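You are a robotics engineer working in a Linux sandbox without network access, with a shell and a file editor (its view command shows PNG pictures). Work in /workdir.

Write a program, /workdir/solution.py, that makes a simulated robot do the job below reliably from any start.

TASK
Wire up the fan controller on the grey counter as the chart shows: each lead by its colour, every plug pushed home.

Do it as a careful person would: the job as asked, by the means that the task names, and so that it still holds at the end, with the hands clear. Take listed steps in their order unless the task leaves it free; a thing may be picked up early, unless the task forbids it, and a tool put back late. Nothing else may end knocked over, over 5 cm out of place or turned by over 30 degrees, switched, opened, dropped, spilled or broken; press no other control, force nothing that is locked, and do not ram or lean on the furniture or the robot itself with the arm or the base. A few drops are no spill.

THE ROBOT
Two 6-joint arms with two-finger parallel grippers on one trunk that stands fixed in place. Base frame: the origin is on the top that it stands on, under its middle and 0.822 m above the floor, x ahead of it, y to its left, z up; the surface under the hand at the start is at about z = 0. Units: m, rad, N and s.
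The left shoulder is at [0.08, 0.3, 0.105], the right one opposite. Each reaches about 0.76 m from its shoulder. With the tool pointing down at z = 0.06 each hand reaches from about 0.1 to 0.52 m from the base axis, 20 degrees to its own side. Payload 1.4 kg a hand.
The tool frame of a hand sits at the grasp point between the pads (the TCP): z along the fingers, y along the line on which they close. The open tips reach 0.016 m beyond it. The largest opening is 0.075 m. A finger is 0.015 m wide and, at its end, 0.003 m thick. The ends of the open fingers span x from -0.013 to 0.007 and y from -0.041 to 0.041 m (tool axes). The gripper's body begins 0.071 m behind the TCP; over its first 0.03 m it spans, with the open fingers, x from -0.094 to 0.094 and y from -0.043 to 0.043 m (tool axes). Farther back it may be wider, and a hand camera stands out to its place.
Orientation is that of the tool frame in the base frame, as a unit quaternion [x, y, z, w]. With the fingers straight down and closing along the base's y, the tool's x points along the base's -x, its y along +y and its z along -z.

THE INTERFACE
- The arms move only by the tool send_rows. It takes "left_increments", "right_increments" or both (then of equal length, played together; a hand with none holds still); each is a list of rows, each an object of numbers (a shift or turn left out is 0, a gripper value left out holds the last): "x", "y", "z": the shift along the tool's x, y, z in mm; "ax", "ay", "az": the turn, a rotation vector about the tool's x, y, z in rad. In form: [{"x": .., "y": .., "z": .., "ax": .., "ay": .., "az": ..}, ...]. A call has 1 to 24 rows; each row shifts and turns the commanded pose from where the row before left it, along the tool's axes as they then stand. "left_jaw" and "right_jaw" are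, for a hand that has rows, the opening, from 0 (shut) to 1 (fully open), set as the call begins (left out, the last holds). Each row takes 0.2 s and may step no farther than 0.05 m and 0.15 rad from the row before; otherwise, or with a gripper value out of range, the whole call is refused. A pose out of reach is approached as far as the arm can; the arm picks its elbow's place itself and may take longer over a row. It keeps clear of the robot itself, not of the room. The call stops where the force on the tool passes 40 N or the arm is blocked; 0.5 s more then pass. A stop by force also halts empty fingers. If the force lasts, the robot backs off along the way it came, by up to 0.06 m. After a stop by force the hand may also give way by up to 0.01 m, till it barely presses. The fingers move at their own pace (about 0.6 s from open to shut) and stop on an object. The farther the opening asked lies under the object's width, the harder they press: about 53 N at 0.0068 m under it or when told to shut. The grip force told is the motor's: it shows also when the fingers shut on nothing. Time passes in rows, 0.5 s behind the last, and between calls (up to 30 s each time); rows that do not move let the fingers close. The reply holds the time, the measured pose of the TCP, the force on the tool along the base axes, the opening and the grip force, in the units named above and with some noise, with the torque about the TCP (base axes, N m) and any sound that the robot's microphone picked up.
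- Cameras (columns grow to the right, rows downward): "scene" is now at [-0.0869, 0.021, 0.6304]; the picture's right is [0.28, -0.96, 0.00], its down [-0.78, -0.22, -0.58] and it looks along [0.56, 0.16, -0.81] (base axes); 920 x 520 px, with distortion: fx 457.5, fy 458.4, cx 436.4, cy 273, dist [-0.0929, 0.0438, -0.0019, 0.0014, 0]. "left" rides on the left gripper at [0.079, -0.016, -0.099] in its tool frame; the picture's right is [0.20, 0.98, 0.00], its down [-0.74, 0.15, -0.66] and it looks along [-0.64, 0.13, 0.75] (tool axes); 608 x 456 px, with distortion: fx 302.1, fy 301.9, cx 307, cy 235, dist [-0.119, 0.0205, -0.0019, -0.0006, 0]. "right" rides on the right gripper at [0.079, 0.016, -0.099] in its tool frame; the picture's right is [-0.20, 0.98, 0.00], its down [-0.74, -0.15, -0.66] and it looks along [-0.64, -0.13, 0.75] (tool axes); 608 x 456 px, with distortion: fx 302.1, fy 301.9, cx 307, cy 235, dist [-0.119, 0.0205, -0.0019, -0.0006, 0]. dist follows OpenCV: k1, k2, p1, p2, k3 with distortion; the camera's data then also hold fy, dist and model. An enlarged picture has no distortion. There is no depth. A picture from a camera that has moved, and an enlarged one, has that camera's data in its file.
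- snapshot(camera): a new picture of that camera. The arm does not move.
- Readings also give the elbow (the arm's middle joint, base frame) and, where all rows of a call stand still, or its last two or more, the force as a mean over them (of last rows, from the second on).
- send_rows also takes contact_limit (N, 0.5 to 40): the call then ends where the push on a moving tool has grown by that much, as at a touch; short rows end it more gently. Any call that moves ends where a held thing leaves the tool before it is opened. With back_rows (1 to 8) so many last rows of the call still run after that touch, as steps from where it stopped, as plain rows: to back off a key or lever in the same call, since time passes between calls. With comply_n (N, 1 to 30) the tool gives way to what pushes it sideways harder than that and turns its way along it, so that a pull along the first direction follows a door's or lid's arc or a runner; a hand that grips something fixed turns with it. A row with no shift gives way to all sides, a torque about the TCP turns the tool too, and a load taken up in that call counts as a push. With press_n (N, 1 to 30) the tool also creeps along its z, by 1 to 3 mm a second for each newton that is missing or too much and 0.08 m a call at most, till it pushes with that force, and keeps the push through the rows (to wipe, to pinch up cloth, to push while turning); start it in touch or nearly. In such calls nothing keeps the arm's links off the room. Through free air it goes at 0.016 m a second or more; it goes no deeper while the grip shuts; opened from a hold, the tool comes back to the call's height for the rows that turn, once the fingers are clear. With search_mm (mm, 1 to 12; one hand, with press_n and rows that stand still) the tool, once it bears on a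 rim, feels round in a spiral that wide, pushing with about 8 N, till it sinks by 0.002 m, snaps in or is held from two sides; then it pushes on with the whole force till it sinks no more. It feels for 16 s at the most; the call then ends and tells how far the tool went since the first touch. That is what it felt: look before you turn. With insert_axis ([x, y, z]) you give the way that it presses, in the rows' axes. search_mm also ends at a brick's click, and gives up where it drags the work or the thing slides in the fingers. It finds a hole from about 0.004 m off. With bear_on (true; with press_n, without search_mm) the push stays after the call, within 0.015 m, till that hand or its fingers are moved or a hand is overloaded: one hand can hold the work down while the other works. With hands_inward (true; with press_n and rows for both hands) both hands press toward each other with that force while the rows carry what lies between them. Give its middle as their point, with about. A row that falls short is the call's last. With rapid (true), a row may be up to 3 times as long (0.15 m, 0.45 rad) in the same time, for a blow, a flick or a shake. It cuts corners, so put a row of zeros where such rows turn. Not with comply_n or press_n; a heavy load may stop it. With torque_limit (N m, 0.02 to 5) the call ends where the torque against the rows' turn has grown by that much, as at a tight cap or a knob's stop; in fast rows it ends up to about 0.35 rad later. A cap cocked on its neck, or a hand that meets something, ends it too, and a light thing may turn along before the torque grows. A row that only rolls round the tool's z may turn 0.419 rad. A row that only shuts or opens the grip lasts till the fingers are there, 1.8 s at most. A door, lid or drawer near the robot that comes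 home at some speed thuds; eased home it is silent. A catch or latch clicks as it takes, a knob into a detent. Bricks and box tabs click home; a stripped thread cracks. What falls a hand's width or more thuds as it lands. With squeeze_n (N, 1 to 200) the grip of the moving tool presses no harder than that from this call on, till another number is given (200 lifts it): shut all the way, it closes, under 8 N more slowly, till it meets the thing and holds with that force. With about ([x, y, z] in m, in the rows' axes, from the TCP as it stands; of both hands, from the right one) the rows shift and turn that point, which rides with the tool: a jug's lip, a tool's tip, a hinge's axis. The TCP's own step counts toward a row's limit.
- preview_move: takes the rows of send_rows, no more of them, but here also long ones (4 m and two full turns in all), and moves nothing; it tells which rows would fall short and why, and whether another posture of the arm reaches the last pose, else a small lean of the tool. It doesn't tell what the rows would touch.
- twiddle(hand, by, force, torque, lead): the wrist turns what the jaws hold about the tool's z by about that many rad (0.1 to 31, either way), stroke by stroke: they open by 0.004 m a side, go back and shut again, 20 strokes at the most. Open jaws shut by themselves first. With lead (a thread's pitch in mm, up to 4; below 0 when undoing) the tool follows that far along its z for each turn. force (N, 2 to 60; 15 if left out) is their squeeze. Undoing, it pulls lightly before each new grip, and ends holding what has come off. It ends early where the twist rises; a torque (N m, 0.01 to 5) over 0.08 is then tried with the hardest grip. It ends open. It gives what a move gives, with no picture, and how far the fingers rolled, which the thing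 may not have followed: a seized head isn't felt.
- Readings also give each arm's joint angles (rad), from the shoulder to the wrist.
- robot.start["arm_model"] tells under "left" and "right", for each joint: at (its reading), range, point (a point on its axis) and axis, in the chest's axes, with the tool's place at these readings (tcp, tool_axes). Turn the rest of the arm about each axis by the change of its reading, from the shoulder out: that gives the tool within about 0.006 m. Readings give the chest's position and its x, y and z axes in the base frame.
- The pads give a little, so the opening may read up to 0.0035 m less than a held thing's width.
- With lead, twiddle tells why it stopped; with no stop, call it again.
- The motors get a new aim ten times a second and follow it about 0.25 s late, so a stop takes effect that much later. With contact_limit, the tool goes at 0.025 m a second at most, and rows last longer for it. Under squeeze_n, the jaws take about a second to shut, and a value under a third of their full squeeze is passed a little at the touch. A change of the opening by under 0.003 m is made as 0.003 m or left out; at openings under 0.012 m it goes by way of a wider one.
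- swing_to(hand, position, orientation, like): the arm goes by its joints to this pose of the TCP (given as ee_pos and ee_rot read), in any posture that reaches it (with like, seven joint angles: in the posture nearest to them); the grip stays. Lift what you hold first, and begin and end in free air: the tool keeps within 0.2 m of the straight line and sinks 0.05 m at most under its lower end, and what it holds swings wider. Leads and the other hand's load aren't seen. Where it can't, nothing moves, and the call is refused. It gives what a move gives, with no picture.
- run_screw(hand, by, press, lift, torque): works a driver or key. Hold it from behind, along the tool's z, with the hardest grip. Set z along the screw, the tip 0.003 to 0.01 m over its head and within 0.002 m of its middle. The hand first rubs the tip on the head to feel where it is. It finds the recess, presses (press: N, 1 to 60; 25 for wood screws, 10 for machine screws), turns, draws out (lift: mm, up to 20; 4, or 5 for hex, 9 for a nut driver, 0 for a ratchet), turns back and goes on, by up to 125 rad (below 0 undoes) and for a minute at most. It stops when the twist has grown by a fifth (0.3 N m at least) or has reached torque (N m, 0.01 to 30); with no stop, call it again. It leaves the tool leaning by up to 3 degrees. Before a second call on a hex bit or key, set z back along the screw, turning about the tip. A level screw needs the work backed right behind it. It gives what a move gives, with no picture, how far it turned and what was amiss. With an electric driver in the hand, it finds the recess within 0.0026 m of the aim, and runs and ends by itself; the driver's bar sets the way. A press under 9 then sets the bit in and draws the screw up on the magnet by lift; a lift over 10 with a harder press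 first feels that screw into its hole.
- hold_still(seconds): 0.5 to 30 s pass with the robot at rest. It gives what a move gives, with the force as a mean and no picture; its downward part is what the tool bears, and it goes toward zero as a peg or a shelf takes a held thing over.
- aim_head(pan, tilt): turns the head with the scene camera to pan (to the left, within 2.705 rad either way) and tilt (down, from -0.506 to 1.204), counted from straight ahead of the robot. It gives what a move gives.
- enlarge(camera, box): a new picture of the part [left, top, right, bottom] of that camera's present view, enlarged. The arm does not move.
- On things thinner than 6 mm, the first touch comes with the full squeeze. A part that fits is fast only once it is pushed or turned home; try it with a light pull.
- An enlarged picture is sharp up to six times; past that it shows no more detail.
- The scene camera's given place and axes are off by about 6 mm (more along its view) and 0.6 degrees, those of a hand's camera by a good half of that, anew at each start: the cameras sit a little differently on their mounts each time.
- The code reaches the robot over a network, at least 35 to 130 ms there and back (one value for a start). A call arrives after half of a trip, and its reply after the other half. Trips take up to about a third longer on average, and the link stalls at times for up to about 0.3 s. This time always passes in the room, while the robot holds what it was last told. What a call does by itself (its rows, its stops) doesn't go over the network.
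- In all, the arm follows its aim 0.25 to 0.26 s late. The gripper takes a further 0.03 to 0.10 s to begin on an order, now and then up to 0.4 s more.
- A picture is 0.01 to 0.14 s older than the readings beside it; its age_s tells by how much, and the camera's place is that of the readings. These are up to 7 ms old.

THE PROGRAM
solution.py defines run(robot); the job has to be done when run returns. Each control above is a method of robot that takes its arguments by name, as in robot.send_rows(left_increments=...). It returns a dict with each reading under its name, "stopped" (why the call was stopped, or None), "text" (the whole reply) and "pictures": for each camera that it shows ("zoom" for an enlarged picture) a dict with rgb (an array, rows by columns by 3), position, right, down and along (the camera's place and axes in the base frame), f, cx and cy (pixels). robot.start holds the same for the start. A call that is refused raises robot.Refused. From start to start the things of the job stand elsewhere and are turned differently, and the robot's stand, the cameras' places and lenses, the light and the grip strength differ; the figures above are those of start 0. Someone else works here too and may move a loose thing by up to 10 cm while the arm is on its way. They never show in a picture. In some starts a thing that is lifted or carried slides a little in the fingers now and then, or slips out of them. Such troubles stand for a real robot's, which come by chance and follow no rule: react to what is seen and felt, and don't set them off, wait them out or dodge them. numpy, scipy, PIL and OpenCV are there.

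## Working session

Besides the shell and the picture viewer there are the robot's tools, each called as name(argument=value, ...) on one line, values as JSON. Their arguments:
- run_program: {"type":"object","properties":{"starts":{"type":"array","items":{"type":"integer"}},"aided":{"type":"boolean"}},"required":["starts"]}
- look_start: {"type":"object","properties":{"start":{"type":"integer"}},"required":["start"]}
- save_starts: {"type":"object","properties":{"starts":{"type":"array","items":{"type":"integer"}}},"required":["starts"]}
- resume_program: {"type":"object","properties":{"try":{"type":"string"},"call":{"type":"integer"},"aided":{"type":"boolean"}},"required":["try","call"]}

Start 0 reads:
time: 0.0
left_ee_pos: [0.3996, 0.2964, 0.1299]
left_ee_rot: [-0.004, 1.0, -0.005, 0.004]
left_wrist_force: [0.2, 0.5, 0.3]
left_wrist_torque: [-0.02, 0.0, -0.05]
left_gripper_width: 0.075
left_grip_force: 0.1
left_joint angles: [0.003, 0.435, 0.0, 1.274, 1.426, 1.56, 0.01]
left_elbow: [0.191, 0.2989, 0.345]
right_ee_pos: [0.3991, -0.297, 0.1306]
right_ee_rot: [0.005, 1.0, 0.004, 0.003]
right_wrist_force: [-0.6, 0.0, -0.4]
right_wrist_torque: [0.02, 0.02, -0.01]
right_gripper_width: 0.075
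right_grip_force: 0.0
right_joint angles: [0.003, 0.433, 0.0, 1.272, 1.429, 1.564, 0.014]
right_elbow: [0.191, -0.299, 0.3449]
chest position: [-0.0002, -0.0, 0.105]
chest axes: [[1.0, 0.0, 0.0], [0.0, 1.0, 0.0], [0.0, 0.0, 1.0]]
head pan, tilt: [0.279, 0.951]
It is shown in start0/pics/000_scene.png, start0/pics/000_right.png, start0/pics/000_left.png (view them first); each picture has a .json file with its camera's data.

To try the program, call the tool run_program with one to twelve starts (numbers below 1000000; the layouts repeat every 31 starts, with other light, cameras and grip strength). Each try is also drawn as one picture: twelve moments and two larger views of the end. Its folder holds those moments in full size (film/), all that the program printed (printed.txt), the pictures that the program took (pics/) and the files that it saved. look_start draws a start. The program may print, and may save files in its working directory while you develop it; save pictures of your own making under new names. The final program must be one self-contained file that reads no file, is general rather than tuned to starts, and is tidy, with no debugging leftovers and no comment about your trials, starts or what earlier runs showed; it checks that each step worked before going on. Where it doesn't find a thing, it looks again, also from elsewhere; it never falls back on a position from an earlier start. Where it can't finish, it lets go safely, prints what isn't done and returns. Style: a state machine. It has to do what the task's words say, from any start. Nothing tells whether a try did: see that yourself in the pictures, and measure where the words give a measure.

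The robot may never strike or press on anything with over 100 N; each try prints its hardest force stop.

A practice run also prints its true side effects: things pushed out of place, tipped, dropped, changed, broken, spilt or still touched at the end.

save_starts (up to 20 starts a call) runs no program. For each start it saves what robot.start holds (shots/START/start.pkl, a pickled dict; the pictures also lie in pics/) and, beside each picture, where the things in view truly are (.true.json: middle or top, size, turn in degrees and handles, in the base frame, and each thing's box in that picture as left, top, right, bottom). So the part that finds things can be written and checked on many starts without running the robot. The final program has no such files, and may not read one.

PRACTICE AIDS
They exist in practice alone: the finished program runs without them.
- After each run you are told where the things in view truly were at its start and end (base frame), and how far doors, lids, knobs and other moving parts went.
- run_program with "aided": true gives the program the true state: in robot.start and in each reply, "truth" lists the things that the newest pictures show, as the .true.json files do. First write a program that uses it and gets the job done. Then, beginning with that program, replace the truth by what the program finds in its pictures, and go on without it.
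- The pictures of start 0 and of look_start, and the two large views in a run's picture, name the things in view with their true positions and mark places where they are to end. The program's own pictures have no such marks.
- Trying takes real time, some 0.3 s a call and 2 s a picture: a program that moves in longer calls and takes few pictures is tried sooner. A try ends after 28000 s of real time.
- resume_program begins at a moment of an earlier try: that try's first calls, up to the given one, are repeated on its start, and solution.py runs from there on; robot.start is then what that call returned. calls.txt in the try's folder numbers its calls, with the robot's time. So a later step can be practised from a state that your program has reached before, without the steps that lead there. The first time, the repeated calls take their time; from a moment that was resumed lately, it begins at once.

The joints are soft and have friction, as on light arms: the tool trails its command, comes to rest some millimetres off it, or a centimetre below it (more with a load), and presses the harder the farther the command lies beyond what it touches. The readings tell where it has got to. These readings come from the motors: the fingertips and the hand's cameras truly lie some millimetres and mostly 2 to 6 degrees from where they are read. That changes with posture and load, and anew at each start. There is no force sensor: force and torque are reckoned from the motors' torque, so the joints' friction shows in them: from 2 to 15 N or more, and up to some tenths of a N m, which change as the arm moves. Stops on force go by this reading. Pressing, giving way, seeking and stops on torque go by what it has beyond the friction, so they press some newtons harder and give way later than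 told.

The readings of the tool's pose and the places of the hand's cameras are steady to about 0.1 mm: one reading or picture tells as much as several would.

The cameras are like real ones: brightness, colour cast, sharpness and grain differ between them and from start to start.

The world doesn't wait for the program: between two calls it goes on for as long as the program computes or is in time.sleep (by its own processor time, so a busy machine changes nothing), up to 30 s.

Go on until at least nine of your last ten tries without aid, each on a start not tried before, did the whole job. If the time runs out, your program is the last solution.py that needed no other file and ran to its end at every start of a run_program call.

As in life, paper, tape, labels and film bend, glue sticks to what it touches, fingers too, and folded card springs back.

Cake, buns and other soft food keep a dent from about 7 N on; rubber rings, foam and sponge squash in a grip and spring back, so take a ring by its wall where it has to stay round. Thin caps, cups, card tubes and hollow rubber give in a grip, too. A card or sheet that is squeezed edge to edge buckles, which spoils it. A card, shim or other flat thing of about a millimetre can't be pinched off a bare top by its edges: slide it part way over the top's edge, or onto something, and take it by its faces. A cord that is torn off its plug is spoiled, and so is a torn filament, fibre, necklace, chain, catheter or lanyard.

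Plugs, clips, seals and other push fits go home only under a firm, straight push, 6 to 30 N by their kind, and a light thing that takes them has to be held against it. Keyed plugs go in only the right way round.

```bash
cd /workdir; ls -laR . | head -50; cat start0/pics/*.json; nproc; free -g; python3 -V
```

```text
.:
total 16
drwxr-xr-x  4 agent agent 4096 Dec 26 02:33 .
drwxr-xr-x 22 root  root  4096 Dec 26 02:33 ..
drwxr-xr-x  2 agent agent 4096 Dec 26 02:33 pics
drwxr-xr-x  3 agent agent 4096 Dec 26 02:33 start0

./pics:
total 8
drwxr-xr-x 2 agent agent 4096 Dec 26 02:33 .
drwxr-xr-x 4 agent agent 4096 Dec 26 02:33 ..

./start0:
total 12
drwxr-xr-x 3 agent agent 4096 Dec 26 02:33 .
drwxr-xr-x 4 agent agent 4096 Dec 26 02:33 ..
drwxr-xr-x 2 agent agent 4096 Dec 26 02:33 pics

./start0/pics:
total 1484
drwxr-xr-x 2 agent agent   4096 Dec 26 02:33 .
drwxr-xr-x 3 agent agent   4096 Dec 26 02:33 ..
-rw-r--r-- 1 agent agent    277 Jan  1  1970 000_left.json
-rw-r--r-- 1 agent agent 380788 Jan  1  1970 000_left.png
-rw-r--r-- 1 agent agent    279 Jan  1  1970 000_right.json
-rw-r--r-- 1 agent agent 392871 Jan  1  1970 000_right.png
-rw-r--r-- 1 agent agent    277 Jan  1  1970 000_scene.json
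-rw-r--r-- 1 agent agent 723288 Jan  1  1970 000_scene.png
{"position": [0.3212, 0.2815, 0.2289], "right": [-0.2112, 0.9774, -0.012], "down": [0.7322, 0.1664, 0.6605], "along": [0.6475, 0.1307, -0.7508], "f": 302.1, "cx": 307.0, "cy": 235.0, "fy": 301.9, "dist": [-0.119, 0.0205, -0.0019, -0.0006, 0], "model": "radial", "age_s": 0.041}{"position": [0.3196, -0.2802, 0.2309], "right": [0.2111, 0.9774, 0.0076], "down": [0.7334, -0.1635, 0.6598], "along": [0.6462, -0.1338, -0.7514], "f": 302.1, "cx": 307.0, "cy": 235.0, "fy": 301.9, "dist": [-0.119, 0.0205, -0.0019, -0.0006, 0], "model": "radial", "age_s": 0.027}{"position": [-0.0869, 0.021, 0.6304], "right": [0.2759, -0.9612, 0.0], "down": [-0.7828, -0.2247, -0.5803], "along": [0.5578, 0.1601, -0.8144], "f": 457.5, "cx": 436.4, "cy": 273.0, "fy": 458.4, "dist": [-0.0929, 0.0438, -0.0019, 0.0014, 0], "model": "radial", "age_s": 0.028}2
               total        used        free      shared  buff/cache   available
Mem:               3           0           3           0           0           3
Swap:              0           0           0
Python 3.13.15
```

View /workdir/start0/pics/000_scene.png

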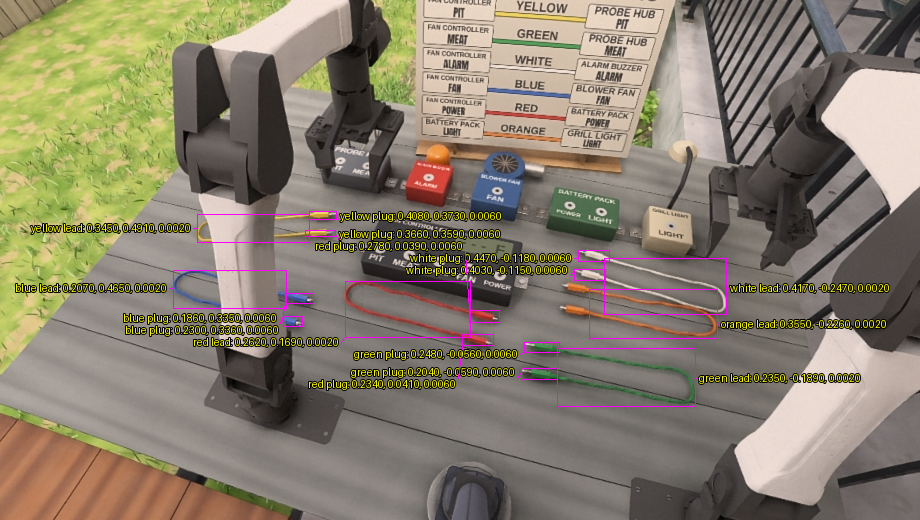

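View /workdir/start0/pics/000_right.png

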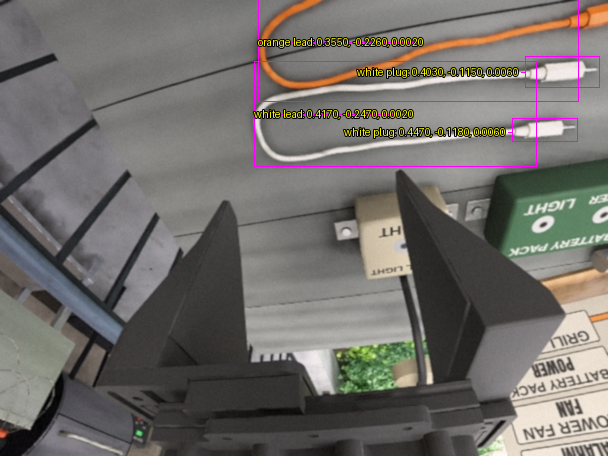

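View /workdir/start0/pics/000_left.png

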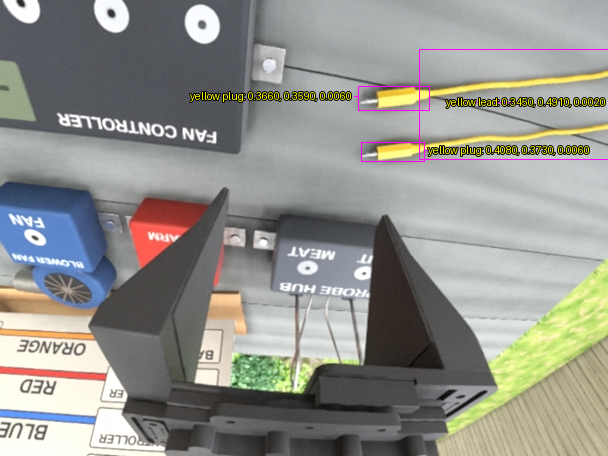

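save_starts(starts=[0,1,2,3,4,5,6,7,8,9,10,11,12,13,14,15])

```text
shots/0: start.pkl, pics/000_scene.true.json, pics/000_right.true.json, pics/000_left.true.json
shots/1: start.pkl, pics/000_scene.true.json, pics/000_right.true.json, pics/000_left.true.json
shots/2: start.pkl, pics/000_scene.true.json, pics/000_right.true.json, pics/000_left.true.json
shots/3: start.pkl, pics/000_scene.true.json, pics/000_right.true.json, pics/000_left.true.json
shots/4: start.pkl, pics/000_scene.true.json, pics/000_right.true.json, pics/000_left.true.json
shots/5: start.pkl, pics/000_scene.true.json, pics/000_right.true.json, pics/000_left.true.json
shots/6: start.pkl, pics/000_scene.true.json, pics/000_right.true.json, pics/000_left.true.json
shots/7: start.pkl, pics/000_scene.true.json, pics/000_right.true.json, pics/000_left.true.json
shots/8: start.pkl, pics/000_scene.true.json, pics/000_right.true.json, pics/000_left.true.json
shots/9: start.pkl, pics/000_scene.true.json, pics/000_right.true.json, pics/000_left.true.json
shots/10: start.pkl, pics/000_scene.true.json, pics/000_right.true.json, pics/000_left.true.json
shots/11: start.pkl, pics/000_scene.true.json, pics/000_right.true.json, pics/000_left.true.json
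shots/12: start.pkl, pics/000_scene.true.json, pics/000_right.true.json, pics/000_left.true.json
shots/13: start.pkl, pics/000_scene.true.json, pics/000_right.true.json, pics/000_left.true.json
shots/14: start.pkl, pics/000_scene.true.json, pics/000_right.true.json, pics/000_left.true.json
shots/15: start.pkl, pics/000_scene.true.json, pics/000_right.true.json, pics/000_left.true.json
```

look_start(start=1)

```text
time: 0.0
left_ee_pos: [0.3991, 0.2966, 0.1194]
left_ee_rot: [-0.004, 1.0, -0.004, 0.003]
left_wrist_force: [0.3, -0.6, 0.0]
left_wrist_torque: [0.01, -0.03, -0.01]
left_gripper_width: 0.075
left_grip_force: 0.2
left_joint angles: [0.003, 0.428, 0.0, 1.325, 1.382, 1.562, 0.012]
left_elbow: [0.19, 0.2991, 0.345]
right_ee_pos: [0.3994, -0.2971, 0.1305]
right_ee_rot: [0.004, 1.0, 0.004, 0.004]
right_wrist_force: [0.3, 0.1, -0.4]
right_wrist_torque: [0.01, -0.03, 0.02]
right_gripper_width: 0.075
right_grip_force: 0.0
right_joint angles: [0.003, 0.433, 0.0, 1.272, 1.428, 1.564, 0.012]
right_elbow: [0.1908, -0.299, 0.3449]
chest position: [-0.0, 0.0002, 0.1048]
chest axes: [[1.0, 0.0, 0.0], [0.0, 1.0, 0.0], [0.0, 0.0, 1.0]]
head pan, tilt: [0.408, 0.965]
pictures: runs/002_start1/pics/000_scene.png, runs/002_start1/pics/000_right.png, runs/002_start1/pics/000_left.png
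```

save_starts(starts=[16,17,18,19,20,21,22,23,24,25,26,27,28,29,30,31,32,33,62,63])

```text
shots/16: start.pkl, pics/000_scene.true.json, pics/000_right.true.json, pics/000_left.true.json
shots/17: start.pkl, pics/000_scene.true.json, pics/000_right.true.json, pics/000_left.true.json
shots/18: start.pkl, pics/000_scene.true.json, pics/000_right.true.json, pics/000_left.true.json
shots/19: start.pkl, pics/000_scene.true.json, pics/000_right.true.json, pics/000_left.true.json
shots/20: start.pkl, pics/000_scene.true.json, pics/000_right.true.json, pics/000_left.true.json
shots/21: start.pkl, pics/000_scene.true.json, pics/000_right.true.json, pics/000_left.true.json
shots/22: start.pkl, pics/000_scene.true.json, pics/000_right.true.json, pics/000_left.true.json
shots/23: start.pkl, pics/000_scene.true.json, pics/000_right.true.json, pics/000_left.true.json
shots/24: start.pkl, pics/000_scene.true.json, pics/000_right.true.json, pics/000_left.true.json
shots/25: start.pkl, pics/000_scene.true.json, pics/000_right.true.json, pics/000_left.true.json
shots/26: start.pkl, pics/000_scene.true.json, pics/000_right.true.json, pics/000_left.true.json
shots/27: start.pkl, pics/000_scene.true.json, pics/000_right.true.json, pics/000_left.true.json
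shots/28: start.pkl, pics/000_scene.true.json, pics/000_right.true.json, pics/000_left.true.json
shots/29: start.pkl, pics/000_scene.true.json, pics/000_right.true.json, pics/000_left.true.json
shots/30: start.pkl, pics/000_scene.true.json, pics/000_right.true.json, pics/000_left.true.json
shots/31: start.pkl, pics/000_scene.true.json, pics/000_right.true.json, pics/000_left.true.json
shots/32: start.pkl, pics/000_scene.true.json, pics/000_right.true.json, pics/000_left.true.json
shots/33: start.pkl, pics/000_scene.true.json, pics/000_right.true.json, pics/000_left.true.json
shots/62: start.pkl, pics/000_scene.true.json, pics/000_right.true.json, pics/000_left.true.json
shots/63: start.pkl, pics/000_scene.true.json, pics/000_right.true.json, pics/000_left.true.json
```

```bash
cd /workdir; ls shots/0 shots/0/pics; cat shots/0/pics/000_scene.true.json; python3 -c "
import pickle
d=pickle.load(open('shots/0/start.pkl','rb'))
for k,v in d.items():
    if k=='pictures':
        for c,p in v.items(): print(c,{a:(b if a!='rgb' else b.shape) for a,b in p.items()})
    else: print(k,repr(v))
"; pip list 2>/dev/null; fc-list | head -30
```

```text
shots/0:
pics
start.pkl

shots/0/pics:
000_left.json
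000_left.png
000_left.true.json
000_right.json
000_right.png
000_right.true.json
000_scene.json
000_scene.png
000_scene.true.json
{"time_s": 0.0, "things": [{"name": "yellow lead", "centre": [0.345, 0.491, 0.002], "corners": [[0.4, 0.396, 0.006], [0.332, 0.584, 0.002], [0.297, 0.571, 0.002], [0.358, 0.382, 0.006]], "top_z": 0.006, "box": [197, 214, 309, 242]}, {"name": "yellow plug", "centre": [0.366, 0.359, 0.006], "size": [0.012, 0.012, 0.052], "yaw": -162.0, "tilt": 90, "foot_top_z": [0.0, 0.012], "box": [305, 230, 335, 236]}, {"name": "yellow plug", "centre": [0.408, 0.373, 0.006], "size": [0.012, 0.012, 0.052], "yaw": 18.0, "tilt": 90, "foot_top_z": [0.0, 0.012], "box": [309, 211, 336, 219]}, {"name": "green lead", "centre": [0.235, -0.189, 0.002], "corners": [[0.259, -0.276, 0.002], [0.25, -0.08, 0.006], [0.206, -0.083, 0.006], [0.222, -0.279, 0.002]], "top_z": 0.006, "box": [557, 348, 695, 406]}, {"name": "green plug", "centre": [0.204, -0.059, 0.006], "size": [0.012, 0.012, 0.052], "yaw": -176.0, "tilt": 90, "foot_top_z": [0.0, 0.012], "box": [521, 368, 557, 379]}, {"name": "green plug", "centre": [0.248, -0.056, 0.006], "size": [0.012, 0.012, 0.052], "yaw": 4.0, "tilt": 90, "foot_top_z": [0.0, 0.012], "box": [524, 342, 559, 352]}, {"name": "white lead", "centre": [0.417, -0.247, 0.002], "corners": [[0.446, -0.142, 0.006], [0.402, -0.139, 0.006], [0.392, -0.335, 0.002], [0.43, -0.338, 0.002]], "top_z": 0.006, "box": [604, 258, 726, 314]}, {"name": "white plug", "centre": [0.403, -0.115, 0.006], "size": [0.012, 0.012, 0.052], "yaw": 176.0, "tilt": 90, "foot_top_z": [0.0, 0.012], "box": [574, 269, 605, 280]}, {"name": "white plug", "centre": [0.447, -0.118, 0.006], "size": [0.012, 0.012, 0.052], "yaw": -4.0, "tilt": 90, "foot_top_z": [0.0, 0.012], "box": [578, 250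, 609, 261]}, {"name": "blue lead", "centre": [0.207, 0.465, 0.002], "corners": [[0.229, 0.358, 0.006], [0.224, 0.553, 0.002], [0.192, 0.556, 0.002], [0.185, 0.357, 0.006]], "top_z": 0.006, "box": [173, 270, 286, 308]}, {"name": "blue plug", "centre": [0.186, 0.335, 0.006], "size": [0.012, 0.012, 0.048], "yaw": -180.0, "tilt": 90, "foot_top_z": [0.0, 0.012], "box": [283, 316, 302, 326]}, {"name": "blue plug", "centre": [0.23, 0.336, 0.006], "size": [0.012, 0.012, 0.048], "yaw": -180.0, "tilt": 90, "foot_top_z": [0.0, 0.012], "box": [285, 293, 313, 303]}, {"name": "red lead", "centre": [0.262, 0.169, 0.002], "corners": [[0.284, 0.258, 0.002], [0.25, 0.261, 0.002], [0.235, 0.063, 0.006], [0.279, 0.061, 0.006]], "top_z": 0.006, "box": [345, 281, 470, 337]}, {"name": "red plug", "centre": [0.234, 0.041, 0.006], "size": [0.012, 0.012, 0.048], "yaw": 178.0, "tilt": 90, "foot_top_z": [0.0, 0.012], "box": [462, 334, 493, 345]}, {"name": "red plug", "centre": [0.278, 0.039, 0.006], "size": [0.012, 0.012, 0.048], "yaw": 143.0, "tilt": 90, "foot_top_z": [0.0, 0.012], "box": [469, 310, 499, 322]}, {"name": "orange lead", "centre": [0.355, -0.226, 0.002], "corners": [[0.377, -0.314, 0.002], [0.372, -0.118, 0.006], [0.328, -0.12, 0.006], [0.345, -0.316, 0.002]], "top_z": 0.006, "box": [589, 289, 717, 338]}]}stopped None
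text 'time: 0.0\nleft_ee_pos: [0.3996, 0.2964, 0.1299]\nleft_ee_rot: [-0.004, 1.0, -0.005, 0.004]\nleft_wrist_force: [0.2, 0.5, 0.3]\nleft_wrist_torque: [-0.02, 0.0, -0.05]\nleft_gripper_width: 0.075\nleft_grip_force: 0.1\nleft_joint angles: [0.003, 0.435, 0.0, 1.274, 1.426, 1.56, 0.01]\nleft_elbow: [0.191, 0.2989, 0.345]\nright_ee_pos: [0.3991, -0.297, 0.1306]\nright_ee_rot: [0.005, 1.0, 0.004, 0.003]\nright_wrist_force: [-0.6, 0.0, -0.4]\nright_wrist_torque: [0.02, 0.02, -0.01]\nright_gripper_width: 0.075\nright_grip_force: 0.0\nright_joint angles: [0.003, 0.433, 0.0, 1.272, 1.429, 1.564, 0.014]\nright_elbow: [0.191, -0.299, 0.3449]\nchest position: [-0.0002, -0.0, 0.105]\nchest axes: [[1.0, 0.0, 0.0], [0.0, 1.0, 0.0], [0.0, 0.0, 1.0]]\nhead pan, tilt: [0.279, 0.951]'
time 0.0
left_ee_pos [0.3996, 0.2964, 0.1299]
left_ee_rot [-0.004, 1.0, -0.005, 0.004]
left_wrist_force [0.2, 0.5, 0.3]
left_wrist_torque [-0.02, 0.0, -0.05]
left_gripper_width 0.075
left_grip_force 0.1
left_joint angles [0.003, 0.435, 0.0, 1.274, 1.426, 1.56, 0.01]
left_elbow [0.191, 0.2989, 0.345]
right_ee_pos [0.3991, -0.297, 0.1306]
right_ee_rot [0.005, 1.0, 0.004, 0.003]
right_wrist_force [-0.6, 0.0, -0.4]
right_wrist_torque [0.02, 0.02, -0.01]
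right_gripper_width 0.075
right_grip_force 0.0
right_joint angles [0.003, 0.433, 0.0, 1.272, 1.429, 1.564, 0.014]
right_elbow [0.191, -0.299, 0.3449]
chest position [-0.0002, -0.0, 0.105]
chest axes [[1.0, 0.0, 0.0], [0.0, 1.0, 0.0], [0.0, 0.0, 1.0]]
head pan, tilt [0.279, 0.951]
scene {'position': array([-0.0869,  0.021 ,  0.6304]), 'right': array([ 0.2759, -0.9612,  0.    ]), 'down': array([-0.7828, -0.2247, -0.5803]), 'along': array([ 0.5578,  0.1601, -0.8144]), 'f': 457.5, 'cx': 436.4, 'cy': 273.0, 'fy': 458.4, 'dist': array([-0.0929,  0.0438, -0.0019,  0.0014,  0.    ]), 'model': 'radial', 'age_s': 0.028, 'rgb': (520, 920, 3)}
right {'position': array([ 0.3196, -0.2802,  0.2309]), 'right': array([0.2111, 0.9774, 0.0076]), 'down': array([ 0.7334, -0.1635,  0.6598]), 'along': array([ 0.6462, -0.1338, -0.7514]), 'f': 302.1, 'cx': 307.0, 'cy': 235.0, 'fy': 301.9, 'dist': array([-0.119 ,  0.0205, -0.0019, -0.0006,  0.    ]), 'model': 'radial', 'age_s': 0.027, 'rgb': (456, 608, 3)}
left {'position': array([0.3212, 0.2815, 0.2289]), 'right': array([-0.2112,  0.9774, -0.012 ]), 'down': array([0.7322, 0.1664, 0.6605]), 'along': array([ 0.6475,  0.1307, -0.7508]), 'f': 302.1, 'cx': 307.0, 'cy': 235.0, 'fy': 301.9, 'dist': array([-0.119 ,  0.0205, -0.0019, -0.0006,  0.    ]), 'model': 'radial', 'age_s': 0.041, 'rgb': (456, 608, 3)}
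arm_model {'left': {'at': [0.00401, 0.43371, 0.0, 1.27409, 1.42611, 1.56015, 0.01117], 'range': [[-2.58309, 3.01942], [-1.53589, 2.05949], [0.0, 0.0], [0.03491, 3.05433], [-1.53589, 1.53589], [0.03491, 3.10669], [-2.05949, 2.05949]], 'point': [[0.06, 0.3, -0.0409], [0.08, 0.2999, 0.0], [0.08, 0.2999, 0.0], [0.191, 0.2995, 0.2396], [0.4418, 0.2985, 0.2656], [0.4819, 0.2983, 0.1919], [0.4427, 0.2981, 0.1563]], 'axis': [[0.0, 0.0, -1.0], [0.004, 1.0, 0.0], [0.0, 0.0, 0.0], [0.004, 1.0, 0.0], [0.004, 1.0, 0.0], [1.0, -0.004, 0.0075], [-0.0075, 0.0106, 0.9999]], 'slides': [False, False, False, False, False, False, False], 'tcp': [0.3997, 0.2964, 0.0249], 'tool_axes': [[-0.9999, -0.0072, -0.0074], [-0.0072, 0.9999, -0.0107], [0.0075, -0.0106, -0.9999]]}, 'right': {'at': [0.00367, 0.43302, 0.0, 1.27322, 1.42977, 1.56416, 0.01379], 'range': [[-2.58309, 3.01942], [-1.53589, 2.05949], [0.0, 0.0], [0.03491, 3.05433], [-1.53589, 1.53589], [0.03491, 3.10669], [-2.05949, 2.05949]], 'point': [[0.06, -0.3, -0.0409], [0.08, -0.2999, 0.0], [0.08, -0.2999, 0.0], [0.1908, -0.2995, 0.2397], [0.4416, -0.2985, 0.2661], [0.4815, -0.2984, 0.1923], [0.4422, -0.2983, 0.1568]], 'axis': [[0.0, 0.0, 1.0], [-0.0037, 1.0, 0.0], [0.0, 0.0, 0.0], [-0.0037, 1.0, 0.0], [-0.0037, 1.0, 0.0], [-1.0, -0.0037, -0.0057], [0.0057, 0.0067, -1.0]], 'slides': [False, False, False, False, False, False, False], 'tcp': [0.399, -0.297, 0.0255], 'tool_axes': [[-0.9999, 0.0101, -0.0056], [0.01, 0.9999, 0.0067], [0.0057, 0.0067, -1.0]]}}bash: fc-list: command not found
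```

View /workdir/shots/1/pics/000_scene.png

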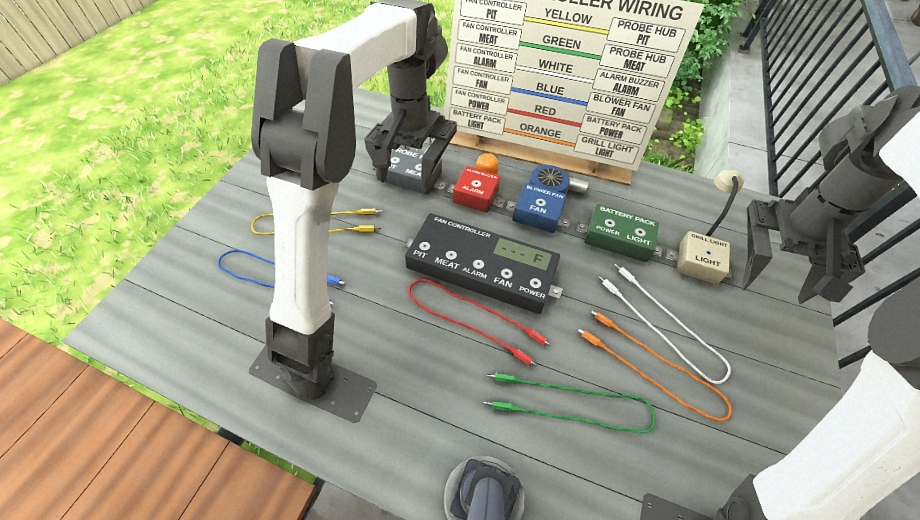

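View /workdir/view/m0.png

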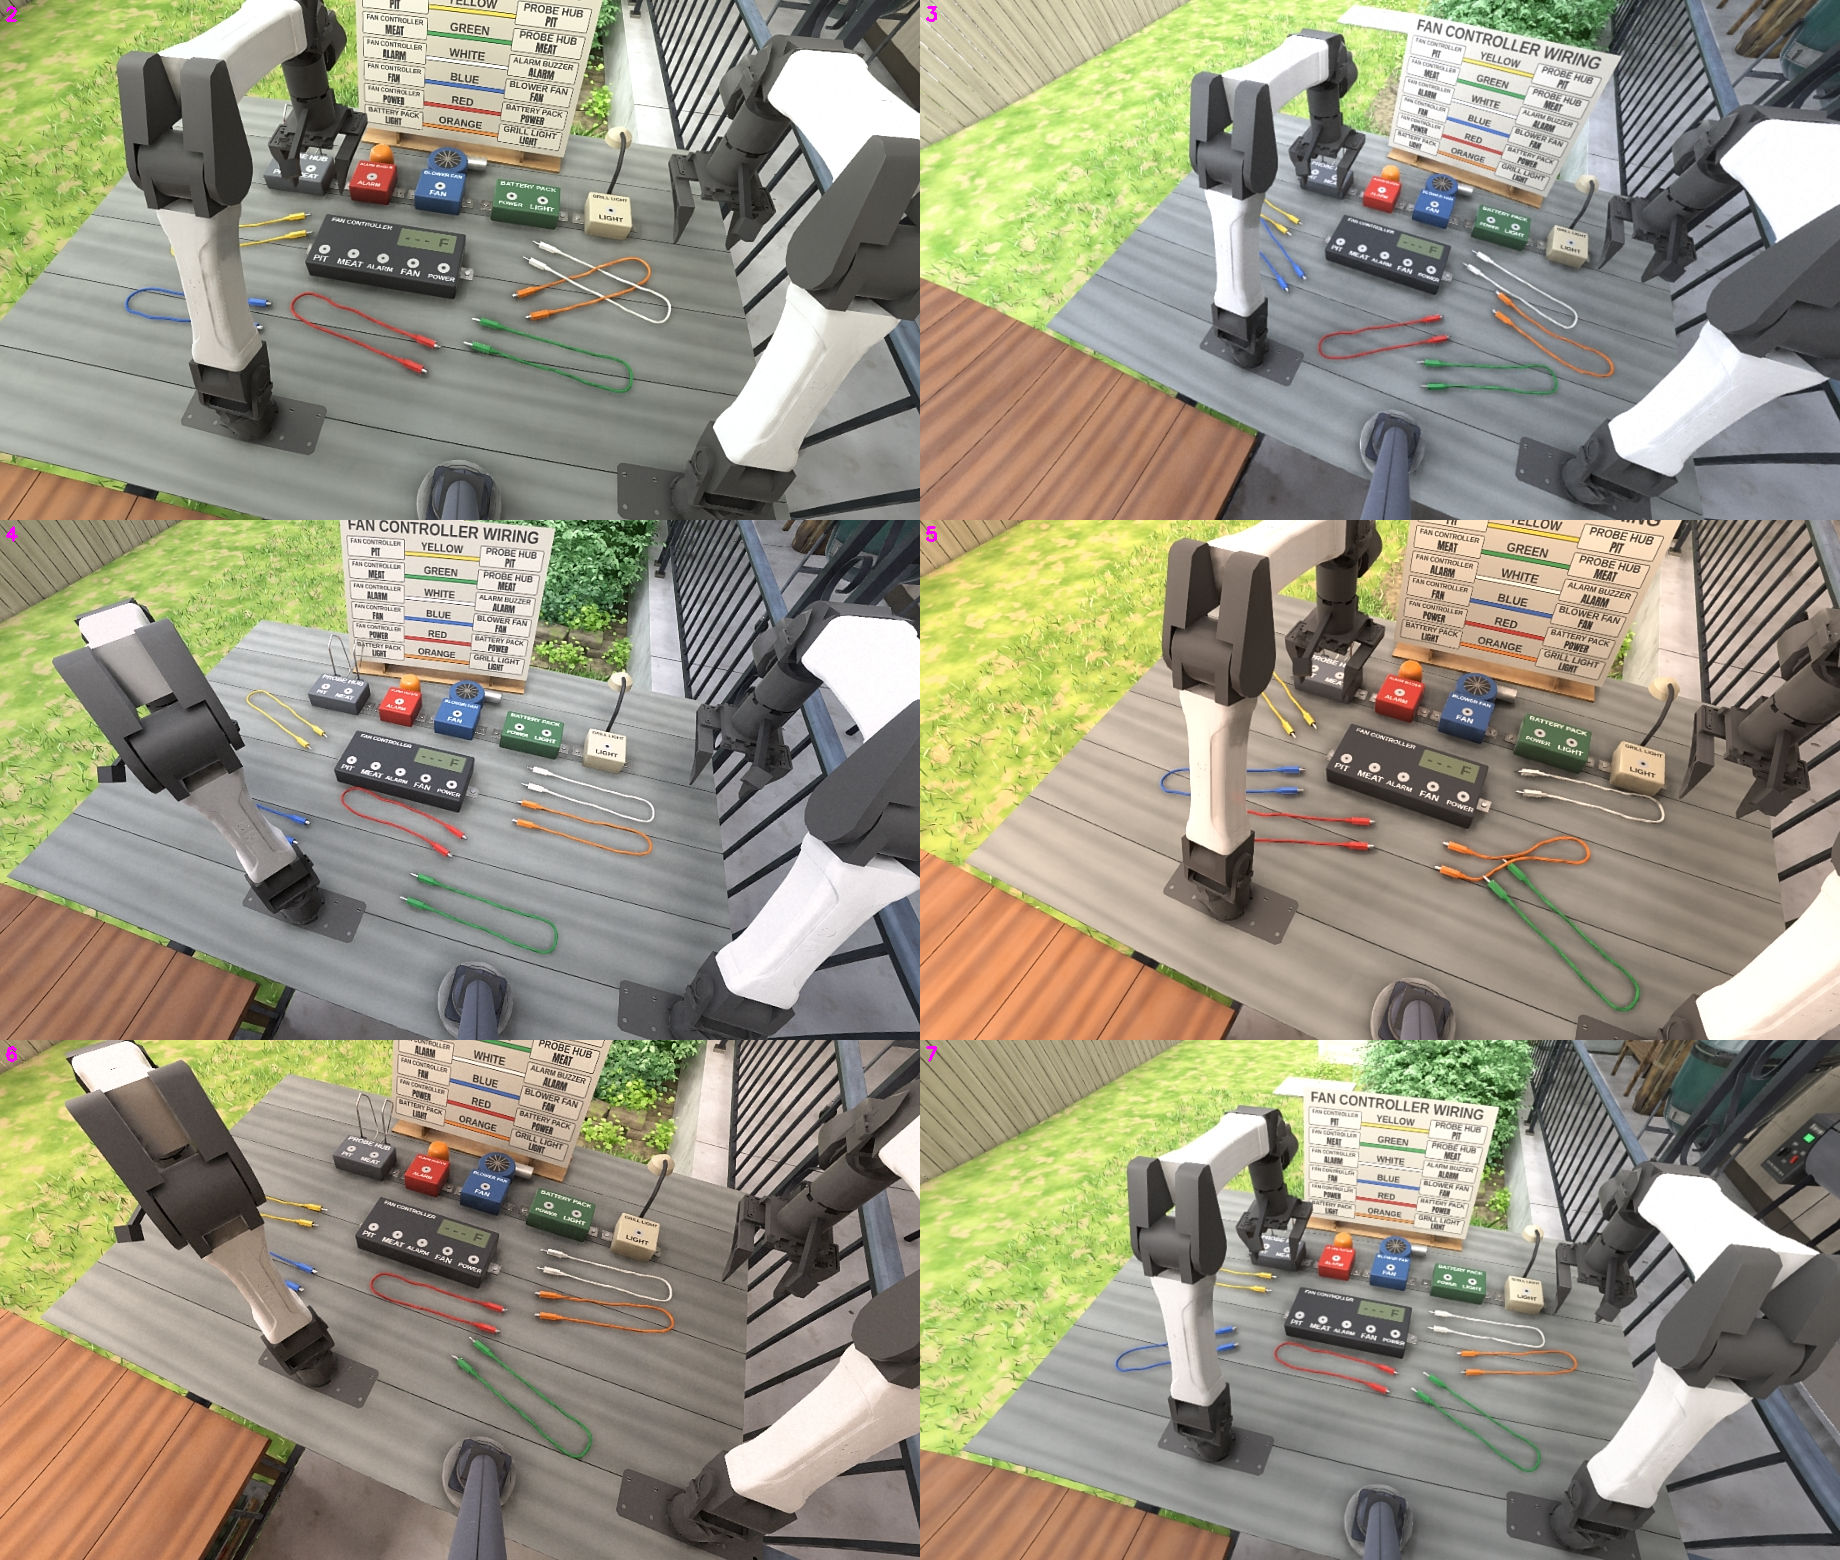

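View /workdir/view/m1.png

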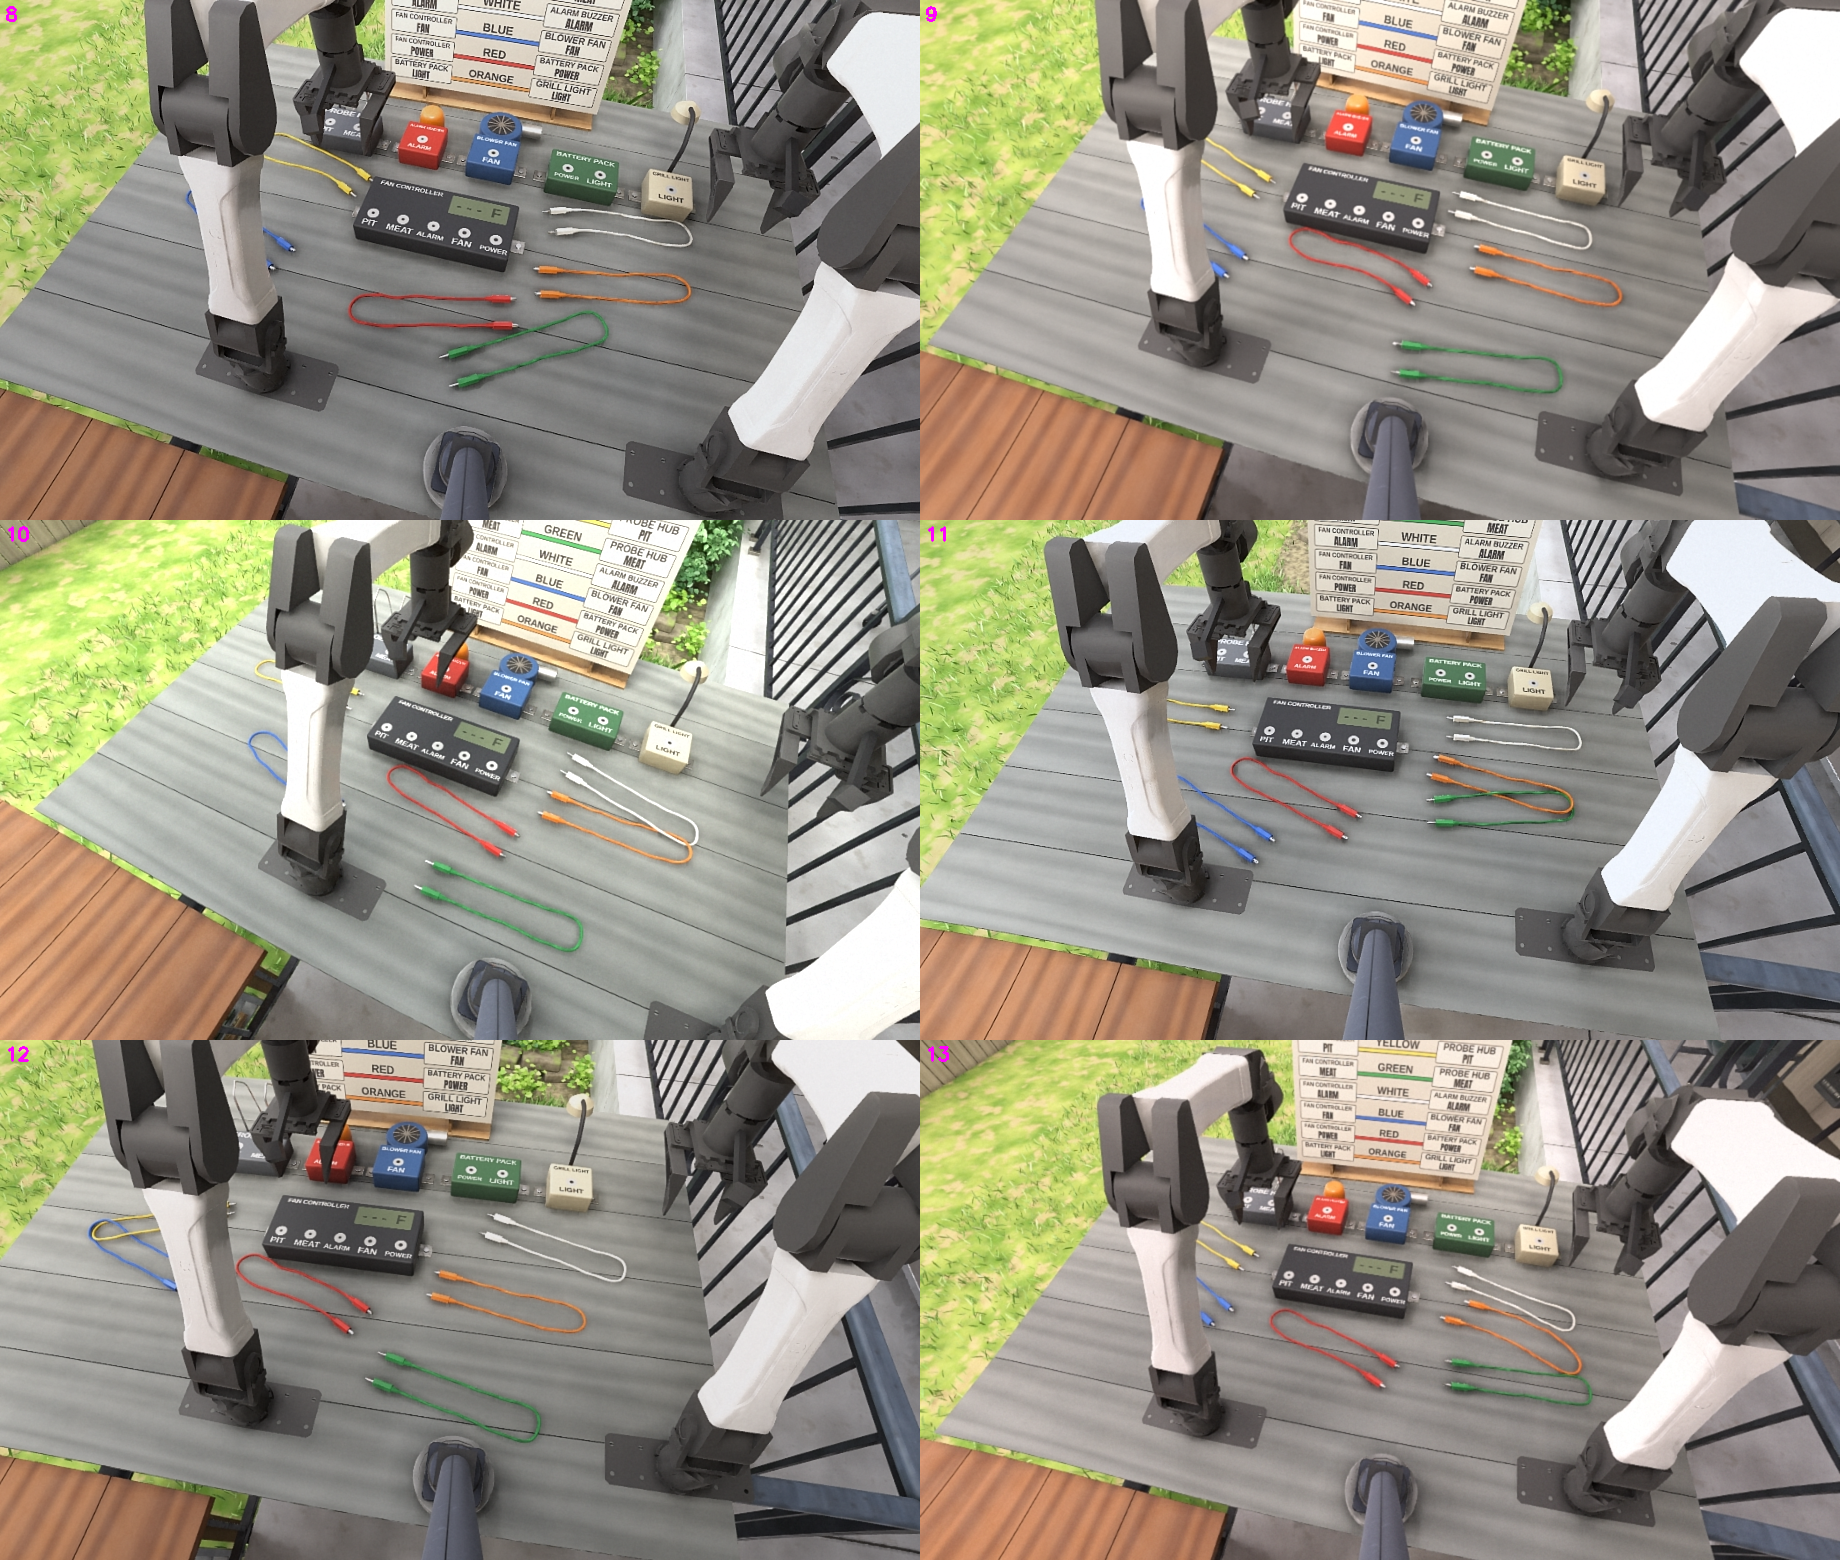

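```bash
cd /workdir; python3 - <<'EOF'
import sys,json,pickle; sys.path.insert(0,'dev')
from mont import *
ss=list(range(14,32))
mont([cv2.imread(f'shots/{s}/pics/000_scene.png')[0:460,120:760] for s in ss],4,0.7,'view/m0.png',ss)
for s in list(range(34))+[62,63]:
    T={}
    for c in ['scene','left','right']:
        for t in json.load(open(f'shots/{s}/pics/000_{c}.true.json'))['things']:
            T.setdefault(t['name'],set()).add(tuple(t['centre'][:2]) if 'centre' in t else None)
    d=pickle.load(open(f'shots/{s}/start.pkl','rb'))
    print(s, np.round(d['left_ee_pos'],2), ' '.join(k[0]+':'+','.join('(%d %d)'%(a*1000,b*1000) for a,b in sorted(v)) for k,v in T.items() if 'plug' in k), [k for k in T if 'plug' not in k and 'lead' not in k])
EOF
```

```text
0 [0.4  0.3  0.13] y:(366 359),(408 373) g:(204 -59),(248 -56) w:(403 -115),(447 -118) b:(186 335),(230 336) r:(234 41),(278 39) []
1 [0.4  0.3  0.12] y:(358 359),(398 377) g:(132 19),(175 28) w:(406 -92),(444 -115) b:(229 360) r:(219 10),(262 -1) o:(293 -82) []
2 [0.4  0.3  0.13] y:(385 352),(425 369) g:(227 3),(270 -3) w:(401 -70),(441 -85) b:(192 363),(236 366) r:(178 95),(220 85) []
3 [0.4  0.3  0.13] y:(346 381),(383 369) g:(122 -41),(161 -23) w:(396 -53),(438 -67) b:(214 311),(254 292) r:(213 -26),(250 -2) []
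4 [0.16 0.54 0.12] y:(375 466),(415 448) g:(117 128),(161 125) w:(402 -19),(446 -21) b:(157 383),(201 382) r:(221 114),(262 99) []
5 [0.4  0.3  0.13] y:(384 367),(420 341) g:(222 -58),(261 -79) w:(412 -76),(454 -65) b:(262 303),(302 320) r:(211 157),(253 170) []
6 [0.16 0.54 0.13] y:(320 477),(364 482) g:(156 78),(197 63) w:(393 -6),(437 -1) b:(180 421),(224 419) r:(234 64),(278 66) []
7 [0.4  0.3  0.13] y:(412 354),(456 356) g:(232 -42),(271 -62) w:(394 -60),(438 -58) b:(247 362),(286 383) r:(229 40),(273 32) []
8 [0.4  0.3  0.12] y:(400 305),(439 284) g:(118 23),(155 47) w:(408 -74),(449 -58) b:(222 378),(263 361) r:(214 -8),(256 2) []
9 [0.4  0.3  0.12] y:(350 340),(391 323) g:(98 -7),(141 -1) w:(400 -41),(444 -43) b:(185 327),(226 310) r:(218 25),(257 5) []
10 [0.4  0.3  0.13] y:(375 457),(419 455) g:(105 136),(149 137) w:(399 -3),(442 -3) r:(211 76),(254 67) o:(306 9),(350 7) []
11 [0.4  0.3  0.12] y:(359 350),(403 347) g:(218 -85),(262 -80) w:(395 -109),(439 -108) b:(117 218),(157 200) r:(177 86),(218 70) []
12 [0.4  0.3  0.11] y:(379 469),(402 476) g:(115 118),(158 108) w:(403 -15),(446 -26) b:(227 495),(268 479) r:(199 197),(237 176) []
13 [0.4  0.3  0.11] y:(367 359),(406 340) g:(191 -101),(235 -99) w:(400 -88),(439 -98) b:(233 364),(271 341) r:(176 40),(215 21) []
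14 [0.4  0.3  0.13] y:(339 374),(375 349) g:(101 -18),(144 -9) w:(405 -57),(445 -63) b:(237 346),(279 360) r:(192 134),(228 109) []
15 [0.4  0.3  0.13] y:(378 401),(413 374) g:(112 94),(156 85) w:(398 -48),(441 -42) b:(250 397) r:(211 132),(255 128) o:(249 0) []
16 [0.4  0.3  0.13] y:(317 389),(359 395) g:(130 -42),(174 -39) w:(388 -83),(432 -78) b:(245 334),(280 307) r:(225 25),(268 18) []
17 [0.4  0.3  0.13] y:(378 360),(422 355) g:(227 -109),(268 -92) w:(392 -60),(436 -54) b:(206 298),(246 318) r:(151 144),(189 122) []
18 [0.4  0.3  0.13] y:(364 345),(407 336) g:(122 -95),(166 -95) w:(360 -91),(398 -69) b:(218 341),(261 336) r:(176 149),(213 126) []
19 [0.4  0.3  0.11] y:(399 324),(443 325) g:(134 -54),(175 -39) w:(395 -53),(436 -39) b:(219 378),(260 363) r:(227 -24),(271 -26) []
20 [0.4  0.3  0.11] y:(355 329),(399 331) g:(227 -48),(270 -41) w:(403 -40),(447 -33) b:(119 220),(158 200) r:(155 68),(195 87) []
21 [0.4  0.3  0.13] y:(317 370),(361 364) g:(204 -41),(248 -40) w:(404 -52),(445 -69) b:(160 303),(200 285) r:(227 132),(266 151) []
22 [0.16 0.54 0.13] y:(390 481),(432 468) g:(123 83),(167 78) w:(395 -4),(438 2) b:(218 407),(257 427) r:(197 252),(240 249) []
23 [0.4  0.3  0.12] y:(339 419),(383 423) g:(166 -73),(207 -72) w:(369 -53),(413 -49) r:(148 92),(192 86) o:(257 -87),(293 -93) []
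24 [0.4  0.3  0.12] y:(319 351),(363 353) g:(133 56),(168 29) w:(415 -60),(459 -54) b:(204 290),(243 310) r:(224 81),(264 99) []
25 [0.4  0.3  0.13] y:(344 478),(383 458) g:(182 26),(206 34) w:(392 -15),(436 -18) r:(197 215),(238 200) o:(155 114),(213 123) []
26 [0.4  0.3  0.13] y:(335 337),(379 334) g:(108 -83),(155 -83) w:(360 -49),(401 -67) b:(177 307),(221 313) r:(93 111),(134 94) []
27 [0.4  0.3  0.12] y:(350 392),(389 371) g:(173 -92),(216 -89) w:(405 -93),(448 -91) b:(262 315),(304 326) r:(208 149),(248 131) []
28 [0.16 0.54 0.13] y:(370 483),(413 489) g:(169 46),(207 24) w:(402 16),(444 28) b:(233 420),(276 424) r:(149 176),(187 153) []
29 [0.4  0.3  0.13] y:(358 389),(400 377) g:(227 -31),(266 -50) w:(414 -80),(456 -69) b:(184 329),(227 339) r:(188 166),(228 148) []
30 [0.16 0.54 0.13] y:(377 501),(412 475) g:(136 41),(174 19) w:(398 -31),(441 -20) b:(238 483),(281 494) r:(217 87),(261 81) []
31 [0.4  0.3  0.13] y:(366 359),(408 373) g:(204 -59),(248 -56) w:(403 -115),(447 -118) b:(186 335),(230 336) r:(234 41),(278 39) []
32 [0.4  0.3  0.12] y:(358 359),(398 377) g:(132 19),(175 28) w:(406 -92),(444 -115) b:(229 360) r:(219 10),(262 -1) o:(293 -82) []
33 [0.4  0.3  0.13] y:(385 352),(425 369) g:(227 3),(270 -3) w:(401 -70),(441 -85) b:(236 366) r:(178 95),(220 85) o:(301 -82) []
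62 [0.4  0.3  0.13] y:(366 359),(408 373) g:(204 -59),(248 -56) w:(403 -115),(447 -118) b:(186 335),(230 336) r:(234 41),(278 39) []
63 [0.4  0.3  0.12] y:(358 359),(398 377) g:(132 19),(175 28) w:(406 -92),(444 -115) b:(229 360) r:(219 10),(262 -1) o:(293 -82) []
```

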